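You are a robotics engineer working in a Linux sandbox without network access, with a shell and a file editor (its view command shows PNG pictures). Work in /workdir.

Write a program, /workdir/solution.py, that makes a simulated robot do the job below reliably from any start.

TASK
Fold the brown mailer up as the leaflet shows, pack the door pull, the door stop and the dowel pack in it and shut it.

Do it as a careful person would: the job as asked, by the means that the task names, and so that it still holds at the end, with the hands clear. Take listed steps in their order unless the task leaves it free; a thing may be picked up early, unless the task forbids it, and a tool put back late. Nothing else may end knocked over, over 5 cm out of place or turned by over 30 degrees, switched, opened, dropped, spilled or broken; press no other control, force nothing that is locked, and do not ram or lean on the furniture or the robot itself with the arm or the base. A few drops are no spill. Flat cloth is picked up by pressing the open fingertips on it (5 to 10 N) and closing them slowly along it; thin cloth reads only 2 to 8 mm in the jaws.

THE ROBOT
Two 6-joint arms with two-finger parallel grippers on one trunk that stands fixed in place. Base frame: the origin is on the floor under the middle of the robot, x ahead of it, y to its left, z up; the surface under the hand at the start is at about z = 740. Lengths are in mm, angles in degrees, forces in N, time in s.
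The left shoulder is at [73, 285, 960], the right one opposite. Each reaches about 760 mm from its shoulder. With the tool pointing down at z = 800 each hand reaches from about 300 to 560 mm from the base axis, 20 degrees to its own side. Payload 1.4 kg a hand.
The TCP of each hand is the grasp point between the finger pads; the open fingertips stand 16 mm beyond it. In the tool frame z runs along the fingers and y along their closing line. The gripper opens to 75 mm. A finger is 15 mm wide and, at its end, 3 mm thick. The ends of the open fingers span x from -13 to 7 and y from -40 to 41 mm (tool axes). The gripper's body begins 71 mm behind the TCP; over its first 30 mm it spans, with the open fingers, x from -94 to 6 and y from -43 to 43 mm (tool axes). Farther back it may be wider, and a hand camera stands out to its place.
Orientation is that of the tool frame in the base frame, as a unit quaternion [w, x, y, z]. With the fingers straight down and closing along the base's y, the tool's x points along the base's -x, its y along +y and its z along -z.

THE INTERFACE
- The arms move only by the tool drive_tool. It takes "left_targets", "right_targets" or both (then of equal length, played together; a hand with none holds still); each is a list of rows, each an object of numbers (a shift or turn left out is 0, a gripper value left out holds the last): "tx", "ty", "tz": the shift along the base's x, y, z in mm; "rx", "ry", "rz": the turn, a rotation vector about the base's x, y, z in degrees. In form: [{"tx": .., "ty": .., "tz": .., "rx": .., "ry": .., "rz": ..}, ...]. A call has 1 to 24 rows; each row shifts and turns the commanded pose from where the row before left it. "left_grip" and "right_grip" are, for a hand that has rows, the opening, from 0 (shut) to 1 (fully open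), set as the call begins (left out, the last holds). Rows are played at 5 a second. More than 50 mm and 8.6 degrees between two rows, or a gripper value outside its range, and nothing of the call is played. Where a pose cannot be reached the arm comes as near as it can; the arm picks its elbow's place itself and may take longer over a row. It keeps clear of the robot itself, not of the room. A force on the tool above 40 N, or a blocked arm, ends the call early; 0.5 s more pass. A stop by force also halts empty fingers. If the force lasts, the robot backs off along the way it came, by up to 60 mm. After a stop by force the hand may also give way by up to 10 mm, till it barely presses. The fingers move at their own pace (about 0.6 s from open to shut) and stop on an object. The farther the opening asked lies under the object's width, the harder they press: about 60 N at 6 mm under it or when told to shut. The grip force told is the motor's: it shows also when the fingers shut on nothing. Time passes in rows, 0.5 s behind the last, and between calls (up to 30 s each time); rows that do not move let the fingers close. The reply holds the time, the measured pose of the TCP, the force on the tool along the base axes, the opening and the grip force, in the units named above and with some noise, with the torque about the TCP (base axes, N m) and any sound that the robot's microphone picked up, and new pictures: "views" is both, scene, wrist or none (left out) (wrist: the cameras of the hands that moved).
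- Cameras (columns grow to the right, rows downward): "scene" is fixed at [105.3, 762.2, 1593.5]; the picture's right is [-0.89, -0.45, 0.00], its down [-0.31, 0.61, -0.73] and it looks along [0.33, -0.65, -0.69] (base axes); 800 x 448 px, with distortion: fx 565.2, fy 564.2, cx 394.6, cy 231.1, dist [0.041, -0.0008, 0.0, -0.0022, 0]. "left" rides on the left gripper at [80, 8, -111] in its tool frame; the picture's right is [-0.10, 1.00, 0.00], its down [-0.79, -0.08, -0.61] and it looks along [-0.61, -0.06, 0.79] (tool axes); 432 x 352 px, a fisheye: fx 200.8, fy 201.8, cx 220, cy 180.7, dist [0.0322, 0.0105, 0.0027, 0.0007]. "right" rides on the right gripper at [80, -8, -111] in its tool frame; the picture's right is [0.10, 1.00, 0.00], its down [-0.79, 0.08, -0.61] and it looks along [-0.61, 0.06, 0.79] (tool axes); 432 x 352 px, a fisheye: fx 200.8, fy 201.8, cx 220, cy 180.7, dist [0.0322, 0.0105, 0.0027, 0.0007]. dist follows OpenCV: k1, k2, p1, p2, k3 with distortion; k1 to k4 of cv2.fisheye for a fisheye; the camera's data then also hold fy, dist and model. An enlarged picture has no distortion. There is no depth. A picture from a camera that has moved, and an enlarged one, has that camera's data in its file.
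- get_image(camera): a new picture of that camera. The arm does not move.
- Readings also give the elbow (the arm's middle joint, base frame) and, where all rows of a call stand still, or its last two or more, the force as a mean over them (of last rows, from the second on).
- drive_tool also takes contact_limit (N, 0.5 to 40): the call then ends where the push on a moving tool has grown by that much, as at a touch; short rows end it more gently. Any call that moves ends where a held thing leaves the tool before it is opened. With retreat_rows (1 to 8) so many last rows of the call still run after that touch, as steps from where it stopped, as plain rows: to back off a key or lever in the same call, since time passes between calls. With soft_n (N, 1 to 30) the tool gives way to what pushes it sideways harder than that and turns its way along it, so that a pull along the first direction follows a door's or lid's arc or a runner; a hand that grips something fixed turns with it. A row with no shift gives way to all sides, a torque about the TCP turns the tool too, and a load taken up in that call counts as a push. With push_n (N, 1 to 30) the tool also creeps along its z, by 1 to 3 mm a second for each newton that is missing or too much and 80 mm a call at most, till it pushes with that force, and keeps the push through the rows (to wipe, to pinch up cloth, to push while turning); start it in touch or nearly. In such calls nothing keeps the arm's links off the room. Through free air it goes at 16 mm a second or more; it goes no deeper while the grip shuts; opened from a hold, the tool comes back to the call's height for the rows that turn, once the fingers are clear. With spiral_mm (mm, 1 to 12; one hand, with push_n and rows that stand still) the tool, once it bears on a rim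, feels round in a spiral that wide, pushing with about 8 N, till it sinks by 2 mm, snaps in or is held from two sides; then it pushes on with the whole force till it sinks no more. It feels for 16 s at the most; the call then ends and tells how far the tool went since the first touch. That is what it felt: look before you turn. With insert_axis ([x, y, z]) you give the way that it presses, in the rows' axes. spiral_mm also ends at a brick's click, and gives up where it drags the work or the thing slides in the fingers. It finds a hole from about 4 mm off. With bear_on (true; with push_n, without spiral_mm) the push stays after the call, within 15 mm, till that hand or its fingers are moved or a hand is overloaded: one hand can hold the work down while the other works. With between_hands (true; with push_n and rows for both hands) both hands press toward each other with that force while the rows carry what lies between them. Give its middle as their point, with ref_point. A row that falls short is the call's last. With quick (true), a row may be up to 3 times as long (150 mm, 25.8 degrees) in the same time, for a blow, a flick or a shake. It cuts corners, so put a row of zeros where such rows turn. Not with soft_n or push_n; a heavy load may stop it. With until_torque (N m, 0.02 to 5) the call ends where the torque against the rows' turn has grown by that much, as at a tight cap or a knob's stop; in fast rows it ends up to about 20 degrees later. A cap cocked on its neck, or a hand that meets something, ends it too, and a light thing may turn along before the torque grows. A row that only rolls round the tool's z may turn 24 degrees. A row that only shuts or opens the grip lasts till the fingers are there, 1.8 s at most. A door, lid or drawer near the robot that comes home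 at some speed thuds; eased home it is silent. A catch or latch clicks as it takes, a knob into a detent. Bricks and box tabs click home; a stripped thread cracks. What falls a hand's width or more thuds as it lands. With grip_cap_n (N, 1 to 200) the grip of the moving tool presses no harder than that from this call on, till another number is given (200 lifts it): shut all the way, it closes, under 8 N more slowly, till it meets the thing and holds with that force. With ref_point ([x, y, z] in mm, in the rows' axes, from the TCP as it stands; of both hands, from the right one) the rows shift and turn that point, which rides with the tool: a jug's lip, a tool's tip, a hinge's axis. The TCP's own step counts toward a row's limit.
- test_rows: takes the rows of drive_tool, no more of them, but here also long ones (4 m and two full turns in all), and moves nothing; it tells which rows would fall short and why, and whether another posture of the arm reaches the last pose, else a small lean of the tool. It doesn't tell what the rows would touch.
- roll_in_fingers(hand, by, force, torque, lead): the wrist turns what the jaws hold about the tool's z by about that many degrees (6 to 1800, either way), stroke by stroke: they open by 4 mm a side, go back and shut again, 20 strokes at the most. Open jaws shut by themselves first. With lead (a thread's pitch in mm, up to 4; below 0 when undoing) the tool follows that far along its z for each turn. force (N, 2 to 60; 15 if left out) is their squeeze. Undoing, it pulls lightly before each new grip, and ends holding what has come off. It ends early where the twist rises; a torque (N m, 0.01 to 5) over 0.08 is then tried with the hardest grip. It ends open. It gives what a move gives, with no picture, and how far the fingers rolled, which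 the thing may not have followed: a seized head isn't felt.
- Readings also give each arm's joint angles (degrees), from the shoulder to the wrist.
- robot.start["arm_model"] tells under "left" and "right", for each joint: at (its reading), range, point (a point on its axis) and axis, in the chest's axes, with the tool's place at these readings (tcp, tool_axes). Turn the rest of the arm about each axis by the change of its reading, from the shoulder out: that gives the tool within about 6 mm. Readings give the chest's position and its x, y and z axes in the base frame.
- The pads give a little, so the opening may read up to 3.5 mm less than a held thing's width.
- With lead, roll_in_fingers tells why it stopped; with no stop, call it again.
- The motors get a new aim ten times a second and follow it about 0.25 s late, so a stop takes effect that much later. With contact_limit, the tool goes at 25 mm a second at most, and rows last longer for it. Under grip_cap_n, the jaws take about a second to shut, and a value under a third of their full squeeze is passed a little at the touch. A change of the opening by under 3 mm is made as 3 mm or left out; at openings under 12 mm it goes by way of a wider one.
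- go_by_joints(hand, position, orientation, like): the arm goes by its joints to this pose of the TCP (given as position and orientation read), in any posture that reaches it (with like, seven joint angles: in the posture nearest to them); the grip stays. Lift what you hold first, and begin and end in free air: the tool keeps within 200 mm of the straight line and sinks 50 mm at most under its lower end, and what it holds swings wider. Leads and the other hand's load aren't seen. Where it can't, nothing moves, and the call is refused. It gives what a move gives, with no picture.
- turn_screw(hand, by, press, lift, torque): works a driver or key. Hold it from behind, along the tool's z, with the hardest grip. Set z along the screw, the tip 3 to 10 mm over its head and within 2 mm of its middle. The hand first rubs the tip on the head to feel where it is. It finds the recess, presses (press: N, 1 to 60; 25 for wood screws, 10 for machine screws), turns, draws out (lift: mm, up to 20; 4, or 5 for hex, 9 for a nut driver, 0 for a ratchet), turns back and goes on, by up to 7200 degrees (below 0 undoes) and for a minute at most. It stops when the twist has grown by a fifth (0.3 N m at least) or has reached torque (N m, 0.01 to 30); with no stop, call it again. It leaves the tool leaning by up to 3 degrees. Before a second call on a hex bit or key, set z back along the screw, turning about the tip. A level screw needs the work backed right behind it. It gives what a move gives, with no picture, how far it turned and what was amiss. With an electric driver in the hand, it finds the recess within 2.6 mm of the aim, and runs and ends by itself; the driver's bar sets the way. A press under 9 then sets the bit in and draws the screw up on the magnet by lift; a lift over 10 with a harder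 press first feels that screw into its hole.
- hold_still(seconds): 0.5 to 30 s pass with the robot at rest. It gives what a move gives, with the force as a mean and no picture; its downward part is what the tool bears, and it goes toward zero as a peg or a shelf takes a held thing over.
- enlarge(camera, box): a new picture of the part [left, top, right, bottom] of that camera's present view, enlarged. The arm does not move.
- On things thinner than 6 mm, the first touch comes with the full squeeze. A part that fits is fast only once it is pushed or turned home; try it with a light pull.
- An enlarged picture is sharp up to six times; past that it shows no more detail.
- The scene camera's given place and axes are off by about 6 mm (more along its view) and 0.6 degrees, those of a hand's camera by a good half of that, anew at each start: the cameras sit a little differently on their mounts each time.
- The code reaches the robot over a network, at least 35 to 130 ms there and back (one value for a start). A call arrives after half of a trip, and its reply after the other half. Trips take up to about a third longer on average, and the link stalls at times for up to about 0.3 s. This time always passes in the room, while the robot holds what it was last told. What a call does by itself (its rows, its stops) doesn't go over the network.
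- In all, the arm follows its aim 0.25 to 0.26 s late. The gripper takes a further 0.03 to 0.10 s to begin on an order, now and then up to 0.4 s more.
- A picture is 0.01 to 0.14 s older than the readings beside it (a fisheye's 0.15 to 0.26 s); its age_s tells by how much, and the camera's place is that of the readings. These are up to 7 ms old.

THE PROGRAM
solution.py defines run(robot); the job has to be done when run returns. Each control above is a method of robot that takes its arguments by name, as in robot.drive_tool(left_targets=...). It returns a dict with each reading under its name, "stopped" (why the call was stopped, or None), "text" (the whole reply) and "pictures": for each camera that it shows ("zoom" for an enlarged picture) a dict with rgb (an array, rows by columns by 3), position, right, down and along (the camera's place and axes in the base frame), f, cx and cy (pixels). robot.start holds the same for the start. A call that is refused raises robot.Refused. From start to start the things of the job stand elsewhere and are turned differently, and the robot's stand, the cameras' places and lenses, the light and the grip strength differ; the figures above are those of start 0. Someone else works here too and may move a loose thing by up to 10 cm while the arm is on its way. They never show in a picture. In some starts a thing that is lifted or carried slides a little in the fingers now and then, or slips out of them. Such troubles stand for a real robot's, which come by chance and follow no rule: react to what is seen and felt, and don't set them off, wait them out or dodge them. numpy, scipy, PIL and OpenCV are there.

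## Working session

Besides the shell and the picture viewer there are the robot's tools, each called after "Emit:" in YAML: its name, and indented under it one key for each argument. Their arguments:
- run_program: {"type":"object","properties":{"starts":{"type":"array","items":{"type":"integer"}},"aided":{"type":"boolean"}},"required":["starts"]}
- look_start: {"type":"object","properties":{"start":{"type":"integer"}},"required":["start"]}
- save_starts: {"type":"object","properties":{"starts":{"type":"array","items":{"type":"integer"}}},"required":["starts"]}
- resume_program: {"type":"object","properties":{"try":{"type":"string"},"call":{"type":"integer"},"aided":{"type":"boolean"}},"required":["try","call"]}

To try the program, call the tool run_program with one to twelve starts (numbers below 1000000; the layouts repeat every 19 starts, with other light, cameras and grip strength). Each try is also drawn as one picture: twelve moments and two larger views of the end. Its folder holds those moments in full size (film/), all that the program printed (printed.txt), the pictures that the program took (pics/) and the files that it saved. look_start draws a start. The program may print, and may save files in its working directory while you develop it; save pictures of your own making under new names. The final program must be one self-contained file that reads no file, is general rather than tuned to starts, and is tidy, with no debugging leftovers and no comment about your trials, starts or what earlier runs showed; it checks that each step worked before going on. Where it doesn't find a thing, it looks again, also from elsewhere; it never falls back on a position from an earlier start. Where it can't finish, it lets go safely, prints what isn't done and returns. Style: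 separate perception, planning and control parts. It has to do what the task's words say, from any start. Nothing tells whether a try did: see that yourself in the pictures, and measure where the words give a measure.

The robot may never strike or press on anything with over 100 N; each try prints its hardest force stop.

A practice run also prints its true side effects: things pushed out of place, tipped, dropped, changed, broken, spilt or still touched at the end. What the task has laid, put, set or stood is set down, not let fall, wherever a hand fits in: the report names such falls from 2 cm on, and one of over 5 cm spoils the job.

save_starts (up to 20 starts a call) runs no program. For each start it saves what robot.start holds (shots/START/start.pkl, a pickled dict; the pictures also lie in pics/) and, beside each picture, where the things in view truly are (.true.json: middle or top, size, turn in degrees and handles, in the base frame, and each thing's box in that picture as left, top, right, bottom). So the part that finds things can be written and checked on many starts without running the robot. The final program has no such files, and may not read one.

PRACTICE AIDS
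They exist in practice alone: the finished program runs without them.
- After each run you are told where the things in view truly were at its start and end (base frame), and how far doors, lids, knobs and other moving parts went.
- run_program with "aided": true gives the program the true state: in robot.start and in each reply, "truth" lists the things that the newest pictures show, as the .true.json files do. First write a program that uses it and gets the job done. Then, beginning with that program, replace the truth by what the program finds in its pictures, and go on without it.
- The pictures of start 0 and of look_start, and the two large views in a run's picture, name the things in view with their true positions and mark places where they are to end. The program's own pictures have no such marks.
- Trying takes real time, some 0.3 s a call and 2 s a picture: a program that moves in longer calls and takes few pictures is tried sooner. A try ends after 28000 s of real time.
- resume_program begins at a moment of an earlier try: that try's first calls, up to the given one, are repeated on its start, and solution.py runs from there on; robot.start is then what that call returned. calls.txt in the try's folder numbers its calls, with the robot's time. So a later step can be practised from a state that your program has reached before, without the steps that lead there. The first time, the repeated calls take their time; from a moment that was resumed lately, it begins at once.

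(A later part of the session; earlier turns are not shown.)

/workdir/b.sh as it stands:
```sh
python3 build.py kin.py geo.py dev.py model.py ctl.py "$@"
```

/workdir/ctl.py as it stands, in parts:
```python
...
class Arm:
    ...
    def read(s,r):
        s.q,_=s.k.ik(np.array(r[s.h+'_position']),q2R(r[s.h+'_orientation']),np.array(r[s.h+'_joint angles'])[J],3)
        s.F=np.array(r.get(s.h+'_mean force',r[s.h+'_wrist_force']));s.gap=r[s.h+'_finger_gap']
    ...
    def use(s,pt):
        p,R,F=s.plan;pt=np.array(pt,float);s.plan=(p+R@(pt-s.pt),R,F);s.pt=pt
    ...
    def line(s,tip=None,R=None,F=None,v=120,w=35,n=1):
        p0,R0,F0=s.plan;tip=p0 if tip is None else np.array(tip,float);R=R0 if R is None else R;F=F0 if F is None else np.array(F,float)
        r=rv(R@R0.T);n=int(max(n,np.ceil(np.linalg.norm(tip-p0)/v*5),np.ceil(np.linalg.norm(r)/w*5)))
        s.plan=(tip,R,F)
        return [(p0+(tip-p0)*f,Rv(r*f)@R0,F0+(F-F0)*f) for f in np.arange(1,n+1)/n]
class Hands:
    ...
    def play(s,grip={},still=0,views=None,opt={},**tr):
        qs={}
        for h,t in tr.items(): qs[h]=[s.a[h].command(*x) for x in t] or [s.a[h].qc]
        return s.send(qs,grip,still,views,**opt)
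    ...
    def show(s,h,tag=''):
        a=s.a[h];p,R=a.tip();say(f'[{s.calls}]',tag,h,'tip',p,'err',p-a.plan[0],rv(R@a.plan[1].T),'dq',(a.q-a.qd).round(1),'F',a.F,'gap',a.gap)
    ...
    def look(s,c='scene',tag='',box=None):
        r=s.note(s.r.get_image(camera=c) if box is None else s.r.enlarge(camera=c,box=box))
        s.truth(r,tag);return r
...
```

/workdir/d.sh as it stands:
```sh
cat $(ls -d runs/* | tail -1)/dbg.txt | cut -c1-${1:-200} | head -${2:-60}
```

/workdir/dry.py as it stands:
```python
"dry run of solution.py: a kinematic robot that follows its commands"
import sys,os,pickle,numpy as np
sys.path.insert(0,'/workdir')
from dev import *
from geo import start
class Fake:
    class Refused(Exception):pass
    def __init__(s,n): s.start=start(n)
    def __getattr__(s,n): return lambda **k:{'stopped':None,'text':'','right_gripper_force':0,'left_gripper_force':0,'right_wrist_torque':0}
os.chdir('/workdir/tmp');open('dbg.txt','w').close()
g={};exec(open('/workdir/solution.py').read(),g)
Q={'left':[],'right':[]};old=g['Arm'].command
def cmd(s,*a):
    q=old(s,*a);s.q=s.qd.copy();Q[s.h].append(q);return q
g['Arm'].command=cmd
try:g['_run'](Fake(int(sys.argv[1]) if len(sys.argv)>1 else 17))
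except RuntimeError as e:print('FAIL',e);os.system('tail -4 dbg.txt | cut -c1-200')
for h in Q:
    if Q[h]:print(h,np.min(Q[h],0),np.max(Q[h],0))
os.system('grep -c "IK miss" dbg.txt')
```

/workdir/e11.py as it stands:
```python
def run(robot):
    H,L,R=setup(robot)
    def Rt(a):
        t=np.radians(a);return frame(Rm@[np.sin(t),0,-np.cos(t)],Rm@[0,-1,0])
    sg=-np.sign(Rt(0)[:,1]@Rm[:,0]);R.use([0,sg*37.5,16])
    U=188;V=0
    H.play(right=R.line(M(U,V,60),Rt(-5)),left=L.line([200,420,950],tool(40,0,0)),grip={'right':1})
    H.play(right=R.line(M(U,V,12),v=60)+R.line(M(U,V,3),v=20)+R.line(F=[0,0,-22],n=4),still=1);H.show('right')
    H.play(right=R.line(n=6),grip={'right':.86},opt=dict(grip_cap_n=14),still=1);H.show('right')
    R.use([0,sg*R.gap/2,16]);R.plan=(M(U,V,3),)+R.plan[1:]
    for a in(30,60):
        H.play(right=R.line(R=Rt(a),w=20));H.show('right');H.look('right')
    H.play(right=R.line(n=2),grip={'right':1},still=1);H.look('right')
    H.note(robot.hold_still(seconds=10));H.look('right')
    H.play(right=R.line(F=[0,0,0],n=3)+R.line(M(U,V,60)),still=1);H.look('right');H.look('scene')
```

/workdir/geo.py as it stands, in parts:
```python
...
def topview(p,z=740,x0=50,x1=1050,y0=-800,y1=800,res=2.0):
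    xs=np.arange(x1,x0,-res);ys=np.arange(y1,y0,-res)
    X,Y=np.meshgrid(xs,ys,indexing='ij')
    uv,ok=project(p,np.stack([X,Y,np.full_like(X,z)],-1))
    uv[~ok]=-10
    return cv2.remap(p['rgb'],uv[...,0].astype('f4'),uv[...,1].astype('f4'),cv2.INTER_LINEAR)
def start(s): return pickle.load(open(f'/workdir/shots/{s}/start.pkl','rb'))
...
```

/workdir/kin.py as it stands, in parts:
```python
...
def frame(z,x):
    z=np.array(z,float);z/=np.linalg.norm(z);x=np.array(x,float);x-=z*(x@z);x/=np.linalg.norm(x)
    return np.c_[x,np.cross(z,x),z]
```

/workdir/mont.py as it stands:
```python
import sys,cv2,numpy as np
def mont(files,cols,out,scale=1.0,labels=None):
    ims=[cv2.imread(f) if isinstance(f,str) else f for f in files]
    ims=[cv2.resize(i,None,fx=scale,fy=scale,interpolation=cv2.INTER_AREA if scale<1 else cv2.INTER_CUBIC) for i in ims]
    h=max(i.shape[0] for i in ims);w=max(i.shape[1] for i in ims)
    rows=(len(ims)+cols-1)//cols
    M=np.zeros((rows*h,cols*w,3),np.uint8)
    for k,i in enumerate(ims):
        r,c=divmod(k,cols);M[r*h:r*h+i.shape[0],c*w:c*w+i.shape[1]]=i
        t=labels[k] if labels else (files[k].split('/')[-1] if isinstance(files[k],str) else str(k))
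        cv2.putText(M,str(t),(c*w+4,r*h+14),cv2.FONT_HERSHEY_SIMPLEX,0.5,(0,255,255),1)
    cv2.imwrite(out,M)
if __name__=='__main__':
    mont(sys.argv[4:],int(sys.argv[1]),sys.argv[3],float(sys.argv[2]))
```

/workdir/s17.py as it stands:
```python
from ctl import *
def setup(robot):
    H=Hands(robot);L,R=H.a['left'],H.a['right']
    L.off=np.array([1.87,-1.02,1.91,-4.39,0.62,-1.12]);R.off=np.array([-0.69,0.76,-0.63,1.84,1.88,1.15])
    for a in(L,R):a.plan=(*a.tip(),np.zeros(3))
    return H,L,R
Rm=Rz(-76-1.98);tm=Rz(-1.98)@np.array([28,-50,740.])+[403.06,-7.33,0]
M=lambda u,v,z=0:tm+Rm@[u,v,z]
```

```bash
cd /workdir
cat >> e11.py <<'EOF'
    def G(a,r):
        t=np.radians(a);d=Rm@[np.cos(t),0,np.sin(t)];return M(190,V,1.5)+d*r,frame(-d,Rm@[0,-1,0])
    R.use([0,0,16])
    H.play(right=R.line(M(230,V,110),Rt(0))+R.line(M(290,V,70),G(30,0)[1])+R.line(*G(30,95)),grip={'right':.4},opt=dict(grip_cap_n=200))
    H.play(right=R.line(*G(30,25),v=50),still=1);H.show('right');H.look('right')
    H.play(right=R.line(n=4),grip={'right':0});H.show('right');H.look('right')
    a0=30
    for top in(60,90,120,150):
        tr=[]
        for a in range(a0,top+1,5):
            p,Rg=G(a,25);tr+=R.line(p,Rg,F=Rg[:,2]*3+[0,0,-2])
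        a0=top;H.play(right=tr,still=1);H.show('right',top);H.look('right')
    H.play(right=R.line(F=[0,0,0],n=2),grip={'right':.3},still=2);H.look('right')
    tr=[]
    for a in range(150,80,-10):tr+=R.line(*G(a,40))
    H.play(right=tr+R.line(*G(80,110)),still=2);H.look('right');H.look('scene')
EOF
sh b.sh s17.py e11.py 025_start17:14; python3 dry.py
```

```text
[13]  TRUTH [] 
[14]  TRUTH [] 
   IK miss right 2.7 [ 484.2 -315.8  827.8] [-12.1  68.8  35.9  89.8  59.9 -28.2]
   IK miss right 56.6 [ 485.5 -322.3  823.3] [-14.6  82.1  12.3  89.8  54.8 -32.7]
2
FAIL IK
left [-42.7 -13.   94.6  70.   88.1  -0. ] [ 30.2  13.5 118.7  78.4  90.1  33.3]
right [-11.7  12.1  35.3  40.2  57.3 -30. ] [ 26.7  77.4  90.6  87.7 146.1  30.2]
```

```bash
cd /workdir; python3 - <<'EOF'
t=open('e11.py').read()
t=t.replace("return M(190,V,1.5)+d*r,frame(-d,Rm@[0,-1,0])","return M(190,-20,1.5)+d*r,frame(-d+.35*Rm[:,1],Rm@[0,-1,0])").replace("R.line(M(290,V,70),G(30,0)[1])","R.line(M(285,-20,70),G(30,0)[1])")
open('e11.py','w').write(t)
EOF
sh b.sh s17.py e11.py; python3 dry.py;sh b.sh s17.py e11.py 025_start17:14
```

```text
0
left [-42.7 -13.   94.6  70.   88.1  -0. ] [ 30.2  13.5 118.7  78.4  90.1  33.3]
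right [-25.2  12.1  53.9  12.7  26.6 -43.2] [ 37.   77.4 114.9  82.2 150.7  30.2]
```

Emit:
resume_program:
  try: "025_start17"
  call: 14
  aided: true

```text
start 17: the program ran to its end; ended at 57 s after 18 calls; force stops 0; side effects: none; picture: runs/026_start17/film.png
truly, at the start (base frame, mm): brown mailer middle [428.0, -50.0, 741.0], turned -76.0 degrees; door pull middle [460.0, 273.0, 748.0], turned -46.0 degrees; brown mailer inside top [432.0, -50.0, 743.0], turned -76.0 degrees; door stop middle [317.0, -288.0, 748.0], turned 139.0 degrees; dowel pack middle [668.0, -311.0, 748.0], turned 138.0 degrees; brown mailer left front ear middle [300.0, 56.0, 741.0], turned to -0.0 degrees (shut 90.0, open 0.0); brown mailer left wall top middle [385.0, 129.0, 741.0], turned to 0.0 degrees (shut 90.0, open 0.0); brown mailer left outer wall middle [394.0, 90.0, 741.0], turned to 0.0 degrees (shut 90.0, open 0.0); brown mailer left inner wall middle [375.0, 167.0, 741.0], turned to 0.0 degrees (shut 90.0, open 0.0); brown mailer front wall middle [331.0, -74.0, 741.0], turned to 0.0 degrees (shut 90.0, open 0.0); brown mailer left back ear middle [493.0, 103.0, 741.0], turned to 0.0 degrees (shut 90.0, open 0.0); brown mailer right front ear middle [363.0, -204.0, 741.0], turned to -0.0 degrees (shut 90.0, open 0.0); brown mailer back wall middle [526.0, -27.0, 741.0], turned to -0.0 degrees (shut 90.0, open 0.0); brown mailer right outer wall middle [462.0, -191.0, 741.0], turned to 0.0 degrees (shut 90.0, open 0.0); brown mailer right wall top middle [472.0, -230.0, 741.0], turned to 0.0 degrees (shut 90.0, open 0.0); brown mailer left lid wing middle [593.0, 118.0, 741.0], turned to 0.0 degrees (shut 90.0, open 0.0)
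truly, at the end (base frame, mm): brown mailer middle [432.0, -39.0, 742.0], turned -79.0 degrees; door pull middle [460.0, 273.0, 748.0], turned -46.0 degrees; brown mailer inside top [436.0, -38.0, 743.0], turned -79.0 degrees; door stop middle [317.0, -288.0, 748.0], turned 139.0 degrees; dowel pack middle [668.0, -311.0, 748.0], turned 138.0 degrees; brown mailer right inner wall middle [469.0, -233.0, 778.0], turned to 73.8 degrees (shut 90.0, open 0.0); brown mailer right wall top middle [467.0, -221.0, 743.0], turned to 1.4 degrees (shut 90.0, open 0.0); brown mailer right outer wall middle [459.0, -182.0, 742.0], turned to 0.8 degrees (shut 90.0, open 0.0); brown mailer right front ear middle [360.0, -189.0, 742.0], turned to 0.0 degrees (shut 90.0, open 0.0); brown mailer right back ear middle [555.0, -152.0, 742.0], turned to 0.0 degrees (shut 90.0, open 0.0); brown mailer front wall middle [334.0, -58.0, 742.0], turned to 0.0 degrees (shut 90.0, open 0.0); brown mailer right lid wing middle [652.0, -124.0, 742.0], turned to 0.0 degrees (shut 90.0, open 0.0); brown mailer back wall middle [531.0, -20.0, 742.0], turned to -0.0 degrees (shut 90.0, open 0.0); brown mailer lid middle [628.0, -2.0, 741.0], turned to 0.0 degrees (shut 90.0, open 0.0); brown mailer left front ear middle [309.0, 73.0, 742.0], turned to 0.0 degrees (shut 90.0, open 0.0); brown mailer left outer wall middle [405.0, 103.0, 742.0], turned to 0.0 degrees (shut 90.0, open 0.0)
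truly, parts that move: brown mailer left front ear turns from 90 (shut) to 0 (open) degrees: -0 at the start, -0 to -0 on the way, 0 at the end; brown mailer left wall top turns from 90 (shut) to 0 (open) degrees: 0 at the start, 0 to 0 on the way, 0 at the end; brown mailer left outer wall turns from 90 (shut) to 0 (open) degrees: 0 at the start, 0 to 0 on the way, 0 at the end; brown mailer left inner wall turns from 90 (shut) to 0 (open) degrees: 0 at the start, 0 to 0 on the way, -0 at the end; brown mailer front wall turns from 90 (shut) to 0 (open) degrees: 0 at the start, 0 to 0 on the way, 0 at the end; brown mailer left back ear turns from 90 (shut) to 0 (open) degrees: 0 at the start, 0 to 0 on the way, 0 at the end; brown mailer right front ear turns from 90 (shut) to 0 (open) degrees: -0 at the start, -0 to -0 on the way, 0 at the end; brown mailer back wall turns from 90 (shut) to 0 (open) degrees: -0 at the start, -0 to -0 on the way, -0 at the end
```

```bash
cd /workdir; sh d.sh 200
```

```text
--- live after call 14
[14]  TRUTH [([428.0, -53.0, 742.0], -76.0, 0)] Rinner=27.4
[16]  right tip [ 452.3 -274.9  755.7] err [-1.6 -5.5  1.7] [-0.   0.9 -0.6] dq [-0.8  0.1 -0.5  1.5  0.3 -0.3] F [ 1.6 -5.8  1.6] gap 29.8
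[17]  TRUTH [([428.0, -53.0, 742.0], -76.0, 0)] Rinner=27.4
[18]  right tip [ 453.8 -270.3  755. ] err [-0.  -0.9  1. ] [ 0.3  0.5 -0.4] dq [-0.2  0.1 -0.2  0.4 -0.2  0.3] F [ 1.9 -2.4 -0.1] gap 1.9
[19]  TRUTH [([427.0, -51.0, 742.0], -76.0, 0)] Rinner=28.9 Rwalltop=1.1
[20] 60 right tip [ 447.8 -252.5  764.1] err [-4.1  8.   1. ] [2.  0.4 0.6] dq [ 0.3  0.1  0.6 -0.  -2.   0.1] F [ 0.7 -1.3  2.5] gap 2.1
[21]  TRUTH [([417.0, -42.0, 742.0], -75.0, 0)] Rinner=51.7 Rwalltop=5.8
[22] 90 right tip [ 449.4 -238.2  769.3] err [ 0.  10.1  2.8] [ 2.2 -0.1  1.4] dq [ 0.4 -0.4 -0.  -0.  -2.4 -0.3] F [-0.2  0.1  5.1] gap 2.1
[23]  TRUTH [([418.0, -42.0, 742.0], -74.0, 0)] Rinner=79.0 Rwalltop=8.6
[24] 120 right tip [ 452.1 -227.1  764.8] err [5.3 9.  1.7] [ 1.8 -0.6  0.9] dq [ 0.3 -0.3 -0.6 -0.6 -1.6 -0.3] F [-2.8 -0.1  5.9] gap 2.1
[25]  TRUTH [([429.0, -43.0, 742.0], -75.0, 0)] Rinner=112.1 Rwalltop=6.1
[26] 150 right tip [ 449.9 -224.9  754.5] err [5.1 2.2 0.5] [ 0.9 -0.8 -0.1] dq [-0.2 -0.  -0.7 -0.6 -0.3 -0.2] F [-0.3 -0.9  4.1] gap 1.9
[27]  TRUTH [([436.0, -52.0, 742.0], -77.0, 0)] Rinner=143.0 Rwalltop=6.2
[29]  TRUTH [([435.0, -52.0, 742.0], -77.0, 0)] Rinner=134.5 Rwalltop=5.9
[31]  TRUTH [([432.0, -39.0, 742.0], -79.0, 0)] Rinner=73.8 Rwalltop=1.4 Router=0.8
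[32]  TRUTH [([432.0, -39.0, 742.0], -79.0, 0)] Rinner=73.8 Rwalltop=1.4 Router=0.8
```

```bash
cd /workdir
cat > v1.py <<'EOF'
from geo import *
from mont import mont
ims=[]
for s in range(19):
    st=start(s);im=topview(st['pictures']['scene'],x0=100,x1=1000,y0=-700,y1=700,res=4.4)[...,::-1].copy()
    im=np.clip((im/255.)**.7*255,0,255).astype('u1')
    for x in range(200,1000,200):cv2.line(im,(0,int((1000-x)/4.4)),(400,int((1000-x)/4.4)),(0,255,255) if x==400 else (90,90,0),1)
    for y in(-300,0,300):cv2.line(im,(int((700-y)/4.4),0),(int((700-y)/4.4),400),(90,90,0),1)
    ims.append(im)
mont(ims,5,'tmp/m.png',1,[str(s) for s in range(19)])
EOF
python3 v1.py
```

```text
(no output)
```

View /workdir/tmp/m.png

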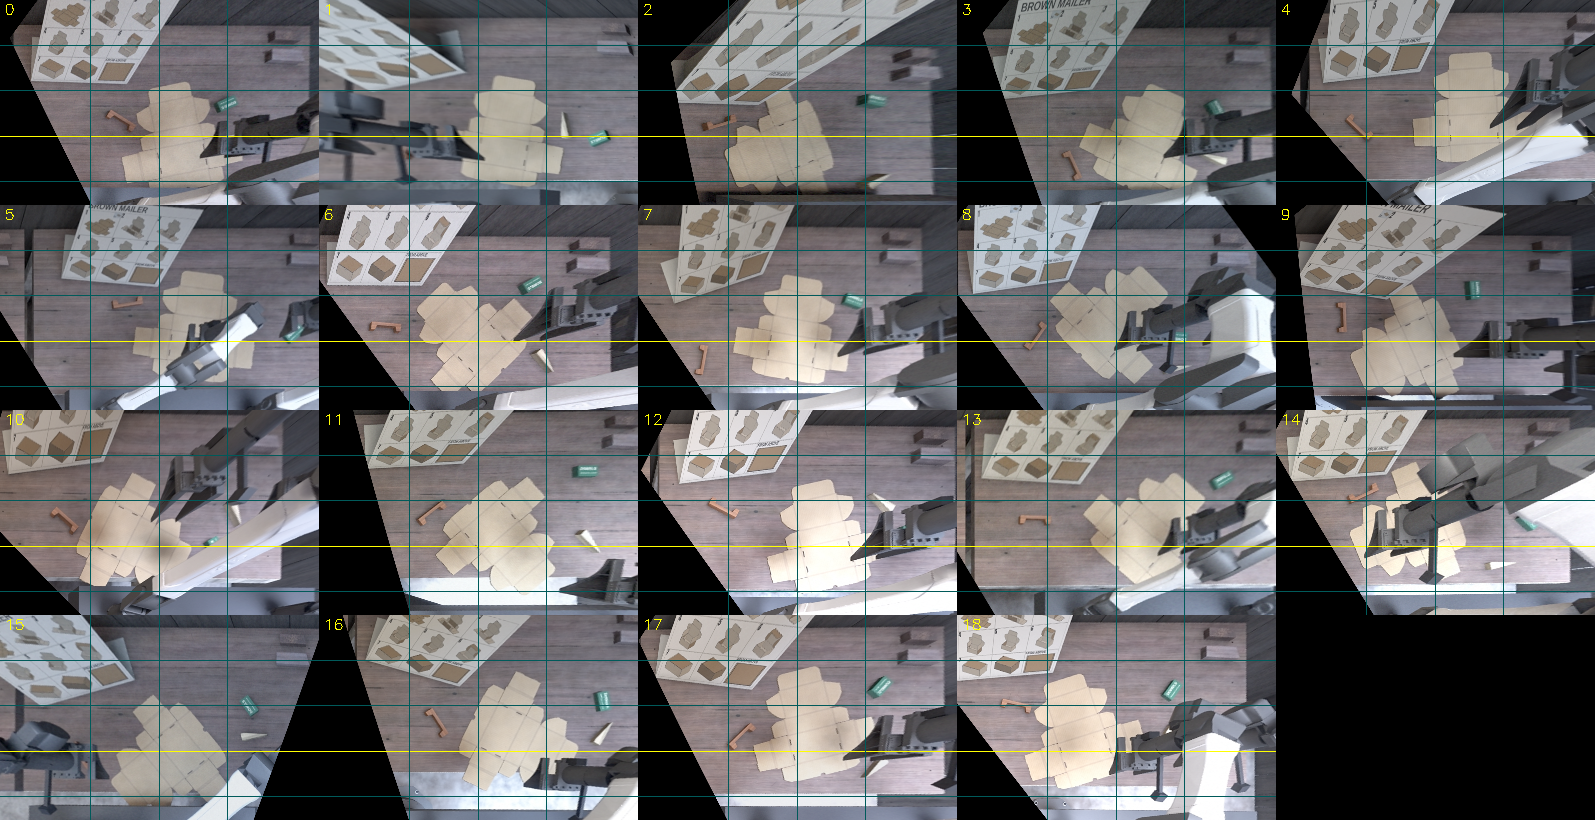

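```bash
cd /workdir && ls
```

```text
a1.py
a2.py
b.sh
build.py
ctl.py
d.sh
dev.py
dry.py
e1.py
e10.py
e11.py
e2.py
e3.py
e4.py
e5.py
e6.py
e7.py
e8.py
e9.py
geo.py
kin.py
model.py
mont.py
pics
runs
s17.py
shots
solution.py
start0
tape.py
tmp
v1.py
vis.py
```

```bash
cd /workdir && cat kin.py geo.py dev.py model.py
```

```text
import numpy as np
from scipy.spatial.transform import Rotation as Rot
J=[0,1,3,4,5,6]
def rodr(a,t):
    x,y,z=a;c,s=np.cos(t),np.sin(t);C=1-c
    return np.array([[c+x*x*C,x*y*C-z*s,x*z*C+y*s],[y*x*C+z*s,c+y*y*C,y*z*C-x*s],[z*x*C-y*s,z*y*C+x*s,c+z*z*C]])
class Kin:
    def __init__(s,m,chest=(0,0,960.)):
        s.at=np.array(m['at'])[J];s.rng=np.array(m['range'])[J]
        s.pt=np.array(m['point'])[J]+chest;a=np.array(m['axis'])[J];s.ax=a/np.linalg.norm(a,axis=1)[:,None]
        s.tcp=np.array(m['tcp'])+chest;s.R0=Rot.from_matrix(np.array(m['tool_axes']).T).as_matrix()
    def fk(s,q,full=False):
        R=np.eye(3);t=np.zeros(3);pts=[];axs=[]
        for i in range(6):
            pts.append(R@s.pt[i]+t);axs.append(R@s.ax[i])
            Ri=rodr(s.ax[i],np.radians(q[i]-s.at[i]))
            t=t+R@(s.pt[i]-Ri@s.pt[i]);R=R@Ri
        p=R@s.tcp+t;R=R@s.R0
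        return (p,R,np.array(pts),np.array(axs)) if full else (p,R)
    def ik(s,p,R,q0=None,it=60):
        q=np.array(s.at if q0 is None else q0,float)
        for _ in range(it):
            p1,R1,pts,axs=s.fk(q,True)
            e=np.r_[p-p1,200*Rot.from_matrix(R@R1.T).as_rotvec()]
            if np.linalg.norm(e)<0.05:break
            Jm=np.c_[np.cross(axs,p1-pts),200*axs].T
            dq=np.degrees(Jm.T@np.linalg.solve(Jm@Jm.T+100*np.eye(6),e))
            dq*=min(1,25/np.abs(dq).max())
            q=np.clip(q+dq,s.rng[:,0],s.rng[:,1])
        return q,np.linalg.norm(e)
def frame(z,x):
    z=np.array(z,float);z/=np.linalg.norm(z);x=np.array(x,float);x-=z*(x@z);x/=np.linalg.norm(x)
    return np.c_[x,np.cross(z,x),z]
import numpy as np, cv2, pickle, json
from scipy.spatial.transform import Rotation as Rot
def project(p,P):
    P=np.asarray(P,float)
    d=P-np.asarray(p['position'])
    x=d@np.asarray(p['right']);y=d@np.asarray(p['down']);z=d@np.asarray(p['along'])
    fy=p.get('fy',p['f'])
    if p.get('model')=='fisheye':
        r=np.hypot(x,y)+1e-9;th=np.arctan2(r,z);k=p['dist'];t2=th*th
        td=th*(1+t2*(k[0]+t2*(k[1]+t2*(k[2]+t2*k[3]))))
        u=p['cx']+p['f']*td*x/r;v=p['cy']+fy*td*y/r
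        ok=th<1.4
    else:
        ok=z>1;z=np.maximum(z,1);a=x/z;b=y/z
        if p.get('model')=='radial':
            k1,k2,p1,p2,k3=p['dist'];r2=a*a+b*b;g=1+r2*(k1+r2*(k2+r2*k3));ok&=r2<1.5
            a,b=a*g+2*p1*a*b+p2*(r2+2*a*a),b*g+p1*(r2+2*b*b)+2*p2*a*b
        u=p['cx']+p['f']*a;v=p['cy']+fy*b
    return np.stack([u,v],-1),ok
def topview(p,z=740,x0=50,x1=1050,y0=-800,y1=800,res=2.0):
    xs=np.arange(x1,x0,-res);ys=np.arange(y1,y0,-res)
    X,Y=np.meshgrid(xs,ys,indexing='ij')
    uv,ok=project(p,np.stack([X,Y,np.full_like(X,z)],-1))
    uv[~ok]=-10
    return cv2.remap(p['rgb'],uv[...,0].astype('f4'),uv[...,1].astype('f4'),cv2.INTER_LINEAR)
def start(s): return pickle.load(open(f'/workdir/shots/{s}/start.pkl','rb'))
def truth(s):
    T={}
    for c in ['scene','left','right']:
        for t in json.load(open(f'/workdir/shots/{s}/pics/000_{c}.true.json'))['things']: T[t['name']]=t
    return T
def loadpic(png):
    p=json.load(open(png[:-4]+'.json'));p['rgb']=cv2.imread(png)[...,::-1].copy();return p
# development helpers
import numpy as np, pickle, time
from scipy.spatial.transform import Rotation as Rot
from kin import *
np.set_printoptions(precision=1,suppress=True,linewidth=200)
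def q2R(q): return Rot.from_quat([q[1],q[2],q[3],q[0]]).as_matrix()
def R2q(R): q=Rot.from_matrix(R).as_quat();return [float(q[3]),float(q[0]),float(q[1]),float(q[2])]
def rv(R): return np.degrees(Rot.from_matrix(R).as_rotvec())
def Rv(v): return Rot.from_rotvec(np.radians(v)).as_matrix()
def Rz(a): return Rv([0,0,a])
DOWN=np.diag([-1.,1,-1])
def tool(az,tilt=0,roll=0):
    "fingers lean out towards azimuth az by tilt; roll about the fingers"
    return Rz(az)@Rv([0,-tilt,0])@DOWN@Rz(roll)
class Bot:
    def __init__(s,robot):
        s.r=robot;s.last=robot.start;s.log=[]
        s.cmd={h:s.pose(h) for h in('left','right')}
    def pose(s,h): return np.array(s.last[h+'_position']),q2R(s.last[h+'_orientation'])
    def F(s,h): return np.array(s.last[h+'_wrist_force'])
    def note(s,r):
        if 'left_position' in r: s.last=r
        s.log.append({k:v for k,v in r.items()});return r
    def rows(s,h,way,n):
        pass
    def path(s,ways,step=45,astep=8,grip=None,still=0,**kw):
        "ways: {hand:[(p,R),...]} equal lengths"
        hs=list(ways);cur={h:s.cmd[h] for h in hs};rows={h:[] for h in hs}
        for i in range(len(ways[hs[0]])):
            d={h:(np.array(ways[h][i][0],float)-cur[h][0],rv(ways[h][i][1]@cur[h][1].T)) for h in hs}
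            n=max(1,int(np.ceil(max(max(np.linalg.norm(a)/step,np.linalg.norm(b)/astep) for a,b in d.values()))))
            for h in hs:
                rows[h]+=[dict(zip(['tx','ty','tz','rx','ry','rz'],map(float,np.r_[d[h][0],d[h][1]]/n)))]*n
                cur[h]=(np.array(ways[h][i][0],float),ways[h][i][1])
        for h in hs: rows[h]+=[{'tx':0}]*still
        N=len(rows[hs[0]]);views=kw.pop('views',None)
        for a in range(0,N,24):
            k=dict(kw)
            for h in hs:
                k[h+'_targets']=rows[h][a:a+24]
                if grip and h in grip:k[h+'_grip']=grip[h]
            if views and a+24>=N:k['views']=views
            r=s.note(s.r.drive_tool(**k))
            if r['stopped']:
                print('  stopped:',r['stopped'])
                for h in hs:s.cmd[h]=s.pose(h)
                return r
        for h in hs:s.cmd[h]=cur[h]
        return r
    def move(s,h,p,R=None,grip=None,**kw):
        return s.path({h:[(p,s.cmd[h][1] if R is None else R)]},grip=None if grip is None else {h:grip},**kw)
    def show(s,h,tag=''):
        p,R=s.pose(h);print(tag,h,'t',s.last['t'],'p',p,'err',p-s.cmd[h][0],rv(R@s.cmd[h][1].T),'F',s.F(h),'gap',s.last[h+'_finger_gap'])
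    def pic(s,c):
        r=s.r.get_image(camera=c);r=dict(r);r['at']={k:v for k,v in s.last.items() if k not in('pictures','text','truth')};s.log.append(r);return r
    def zoom(s,c,box):
        r=dict(s.r.enlarge(camera=c,box=box));r['cam']=c;r['at']={k:v for k,v in s.last.items() if k not in('pictures','text','truth')};s.log.append(r);return r
    def save(s,n='log.pkl'): pickle.dump(s.log,open(n,'wb'))
from kin import *
THICK=3.0
def _panels():
    P={}
    def add(name,parent,pivot,axis,poly): P[name]=dict(parent=parent,pivot=np.array([*pivot,0.]),axis=np.array([*axis,0.]),poly=np.array(poly,float))
    def sym(half): return half+[(-u,v) for u,v in half[::-1]]
    add('base',None,(0,0),(1,0),sym([(108.3,-64),(108.3,64)]))
    add('front','base',(0,-64),(-1,0),sym([(0.1,-126),(6,-127.5),(10,-132),(11,-136.5),(105.3,-136.5),(105.3,-64)]))
    add('back','base',(0,64),(1,0),sym([(105.3,64),(105.3,137)]))
    add('lid','back',(0,137),(1,0),sym([(97.3,137),(97.3,261.4)]))
    add('tuck','lid',(0,261.4),(1,0),sym([(93,261.4),(93,306),(91.3,314.4),(86.6,321.6),(79.4,326.3),(71,328)]))
    for n,s in(('R',1),('L',-1)):
        m=lambda poly:[(s*u,v) for u,v in poly][::s]
        ax=(0,-s)
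        add('fear'+n,'front',(s*105,0),ax,m([(105,-135),(140,-132.5),(165,-119.3),(165,-71),(161,-67.3),(105,-67.3)]))
        add('bear'+n,'back',(s*105,0),ax,m([(105,67.3),(161,67.3),(165,71),(165,119.3),(140,132.5),(105,135)]))
        add('outer'+n,'base',(s*108.3,0),ax,m([(108.3,-65.2),(181.3,-65.2),(181.3,65.2),(108.3,65.2)]))
        add('top'+n,'outer'+n,(s*181.3,0),ax,m([(181.3,-61.3),(188.1,-61.2),(188.1,61.2),(181.3,61.3)]))
        add('inner'+n,'top'+n,(s*188.1,0),ax,m([(188.1,-61.2),(259.7,-58.2),(259.7,58.2),(188.1,61.2)]))
        add('wing'+n,'lid',(s*97.1,0),ax,m([(97.1,139),(107,140),(118,144),(129,151),(141,162),(152,175.5),(162,191),(162,231),(97.1,254)]))
    return P
PANELS=_panels()
def panel_frames(ang):
    F={}
    for n,p in PANELS.items():
        if p['parent'] is None: F[n]=(np.eye(3),np.zeros(3));continue
        R0,t0=F[p['parent']];R=rodr(p['axis'],np.radians(ang.get(n,0)))
        F[n]=(R0@R,t0+R0@(p['pivot']-R@p['pivot']))
    return F
def inside(poly,pts):
    x,y=pts[...,0,None],pts[...,1,None];a=poly;b=np.roll(poly,-1,0)
    c=((a[:,1]>y)!=(b[:,1]>y))&(x<(b[:,0]-a[:,0])*(y-a[:,1])/(b[:,1]-a[:,1]+1e-12)+a[:,0])
    return c.sum(-1)%2==1
def outline_samples(step=6,clear=5):
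    out=[]
    for n,p in PANELS.items():
        for a,b in zip(p['poly'],np.roll(p['poly'],-1,0)):
            L=np.linalg.norm(b-a)
            if L<3:continue
            k=max(1,int(L/step));d=(b-a)/L;nr=np.array([d[1],-d[0]])
            for f in (np.arange(k)+.5)/k:
                x=a+(b-a)*f;probe=np.array([x+nr*1.0,x+nr*clear])
                if not any(inside(q['poly'],probe).any() for q in PANELS.values()): out.append((n,x,nr))
    return out
```

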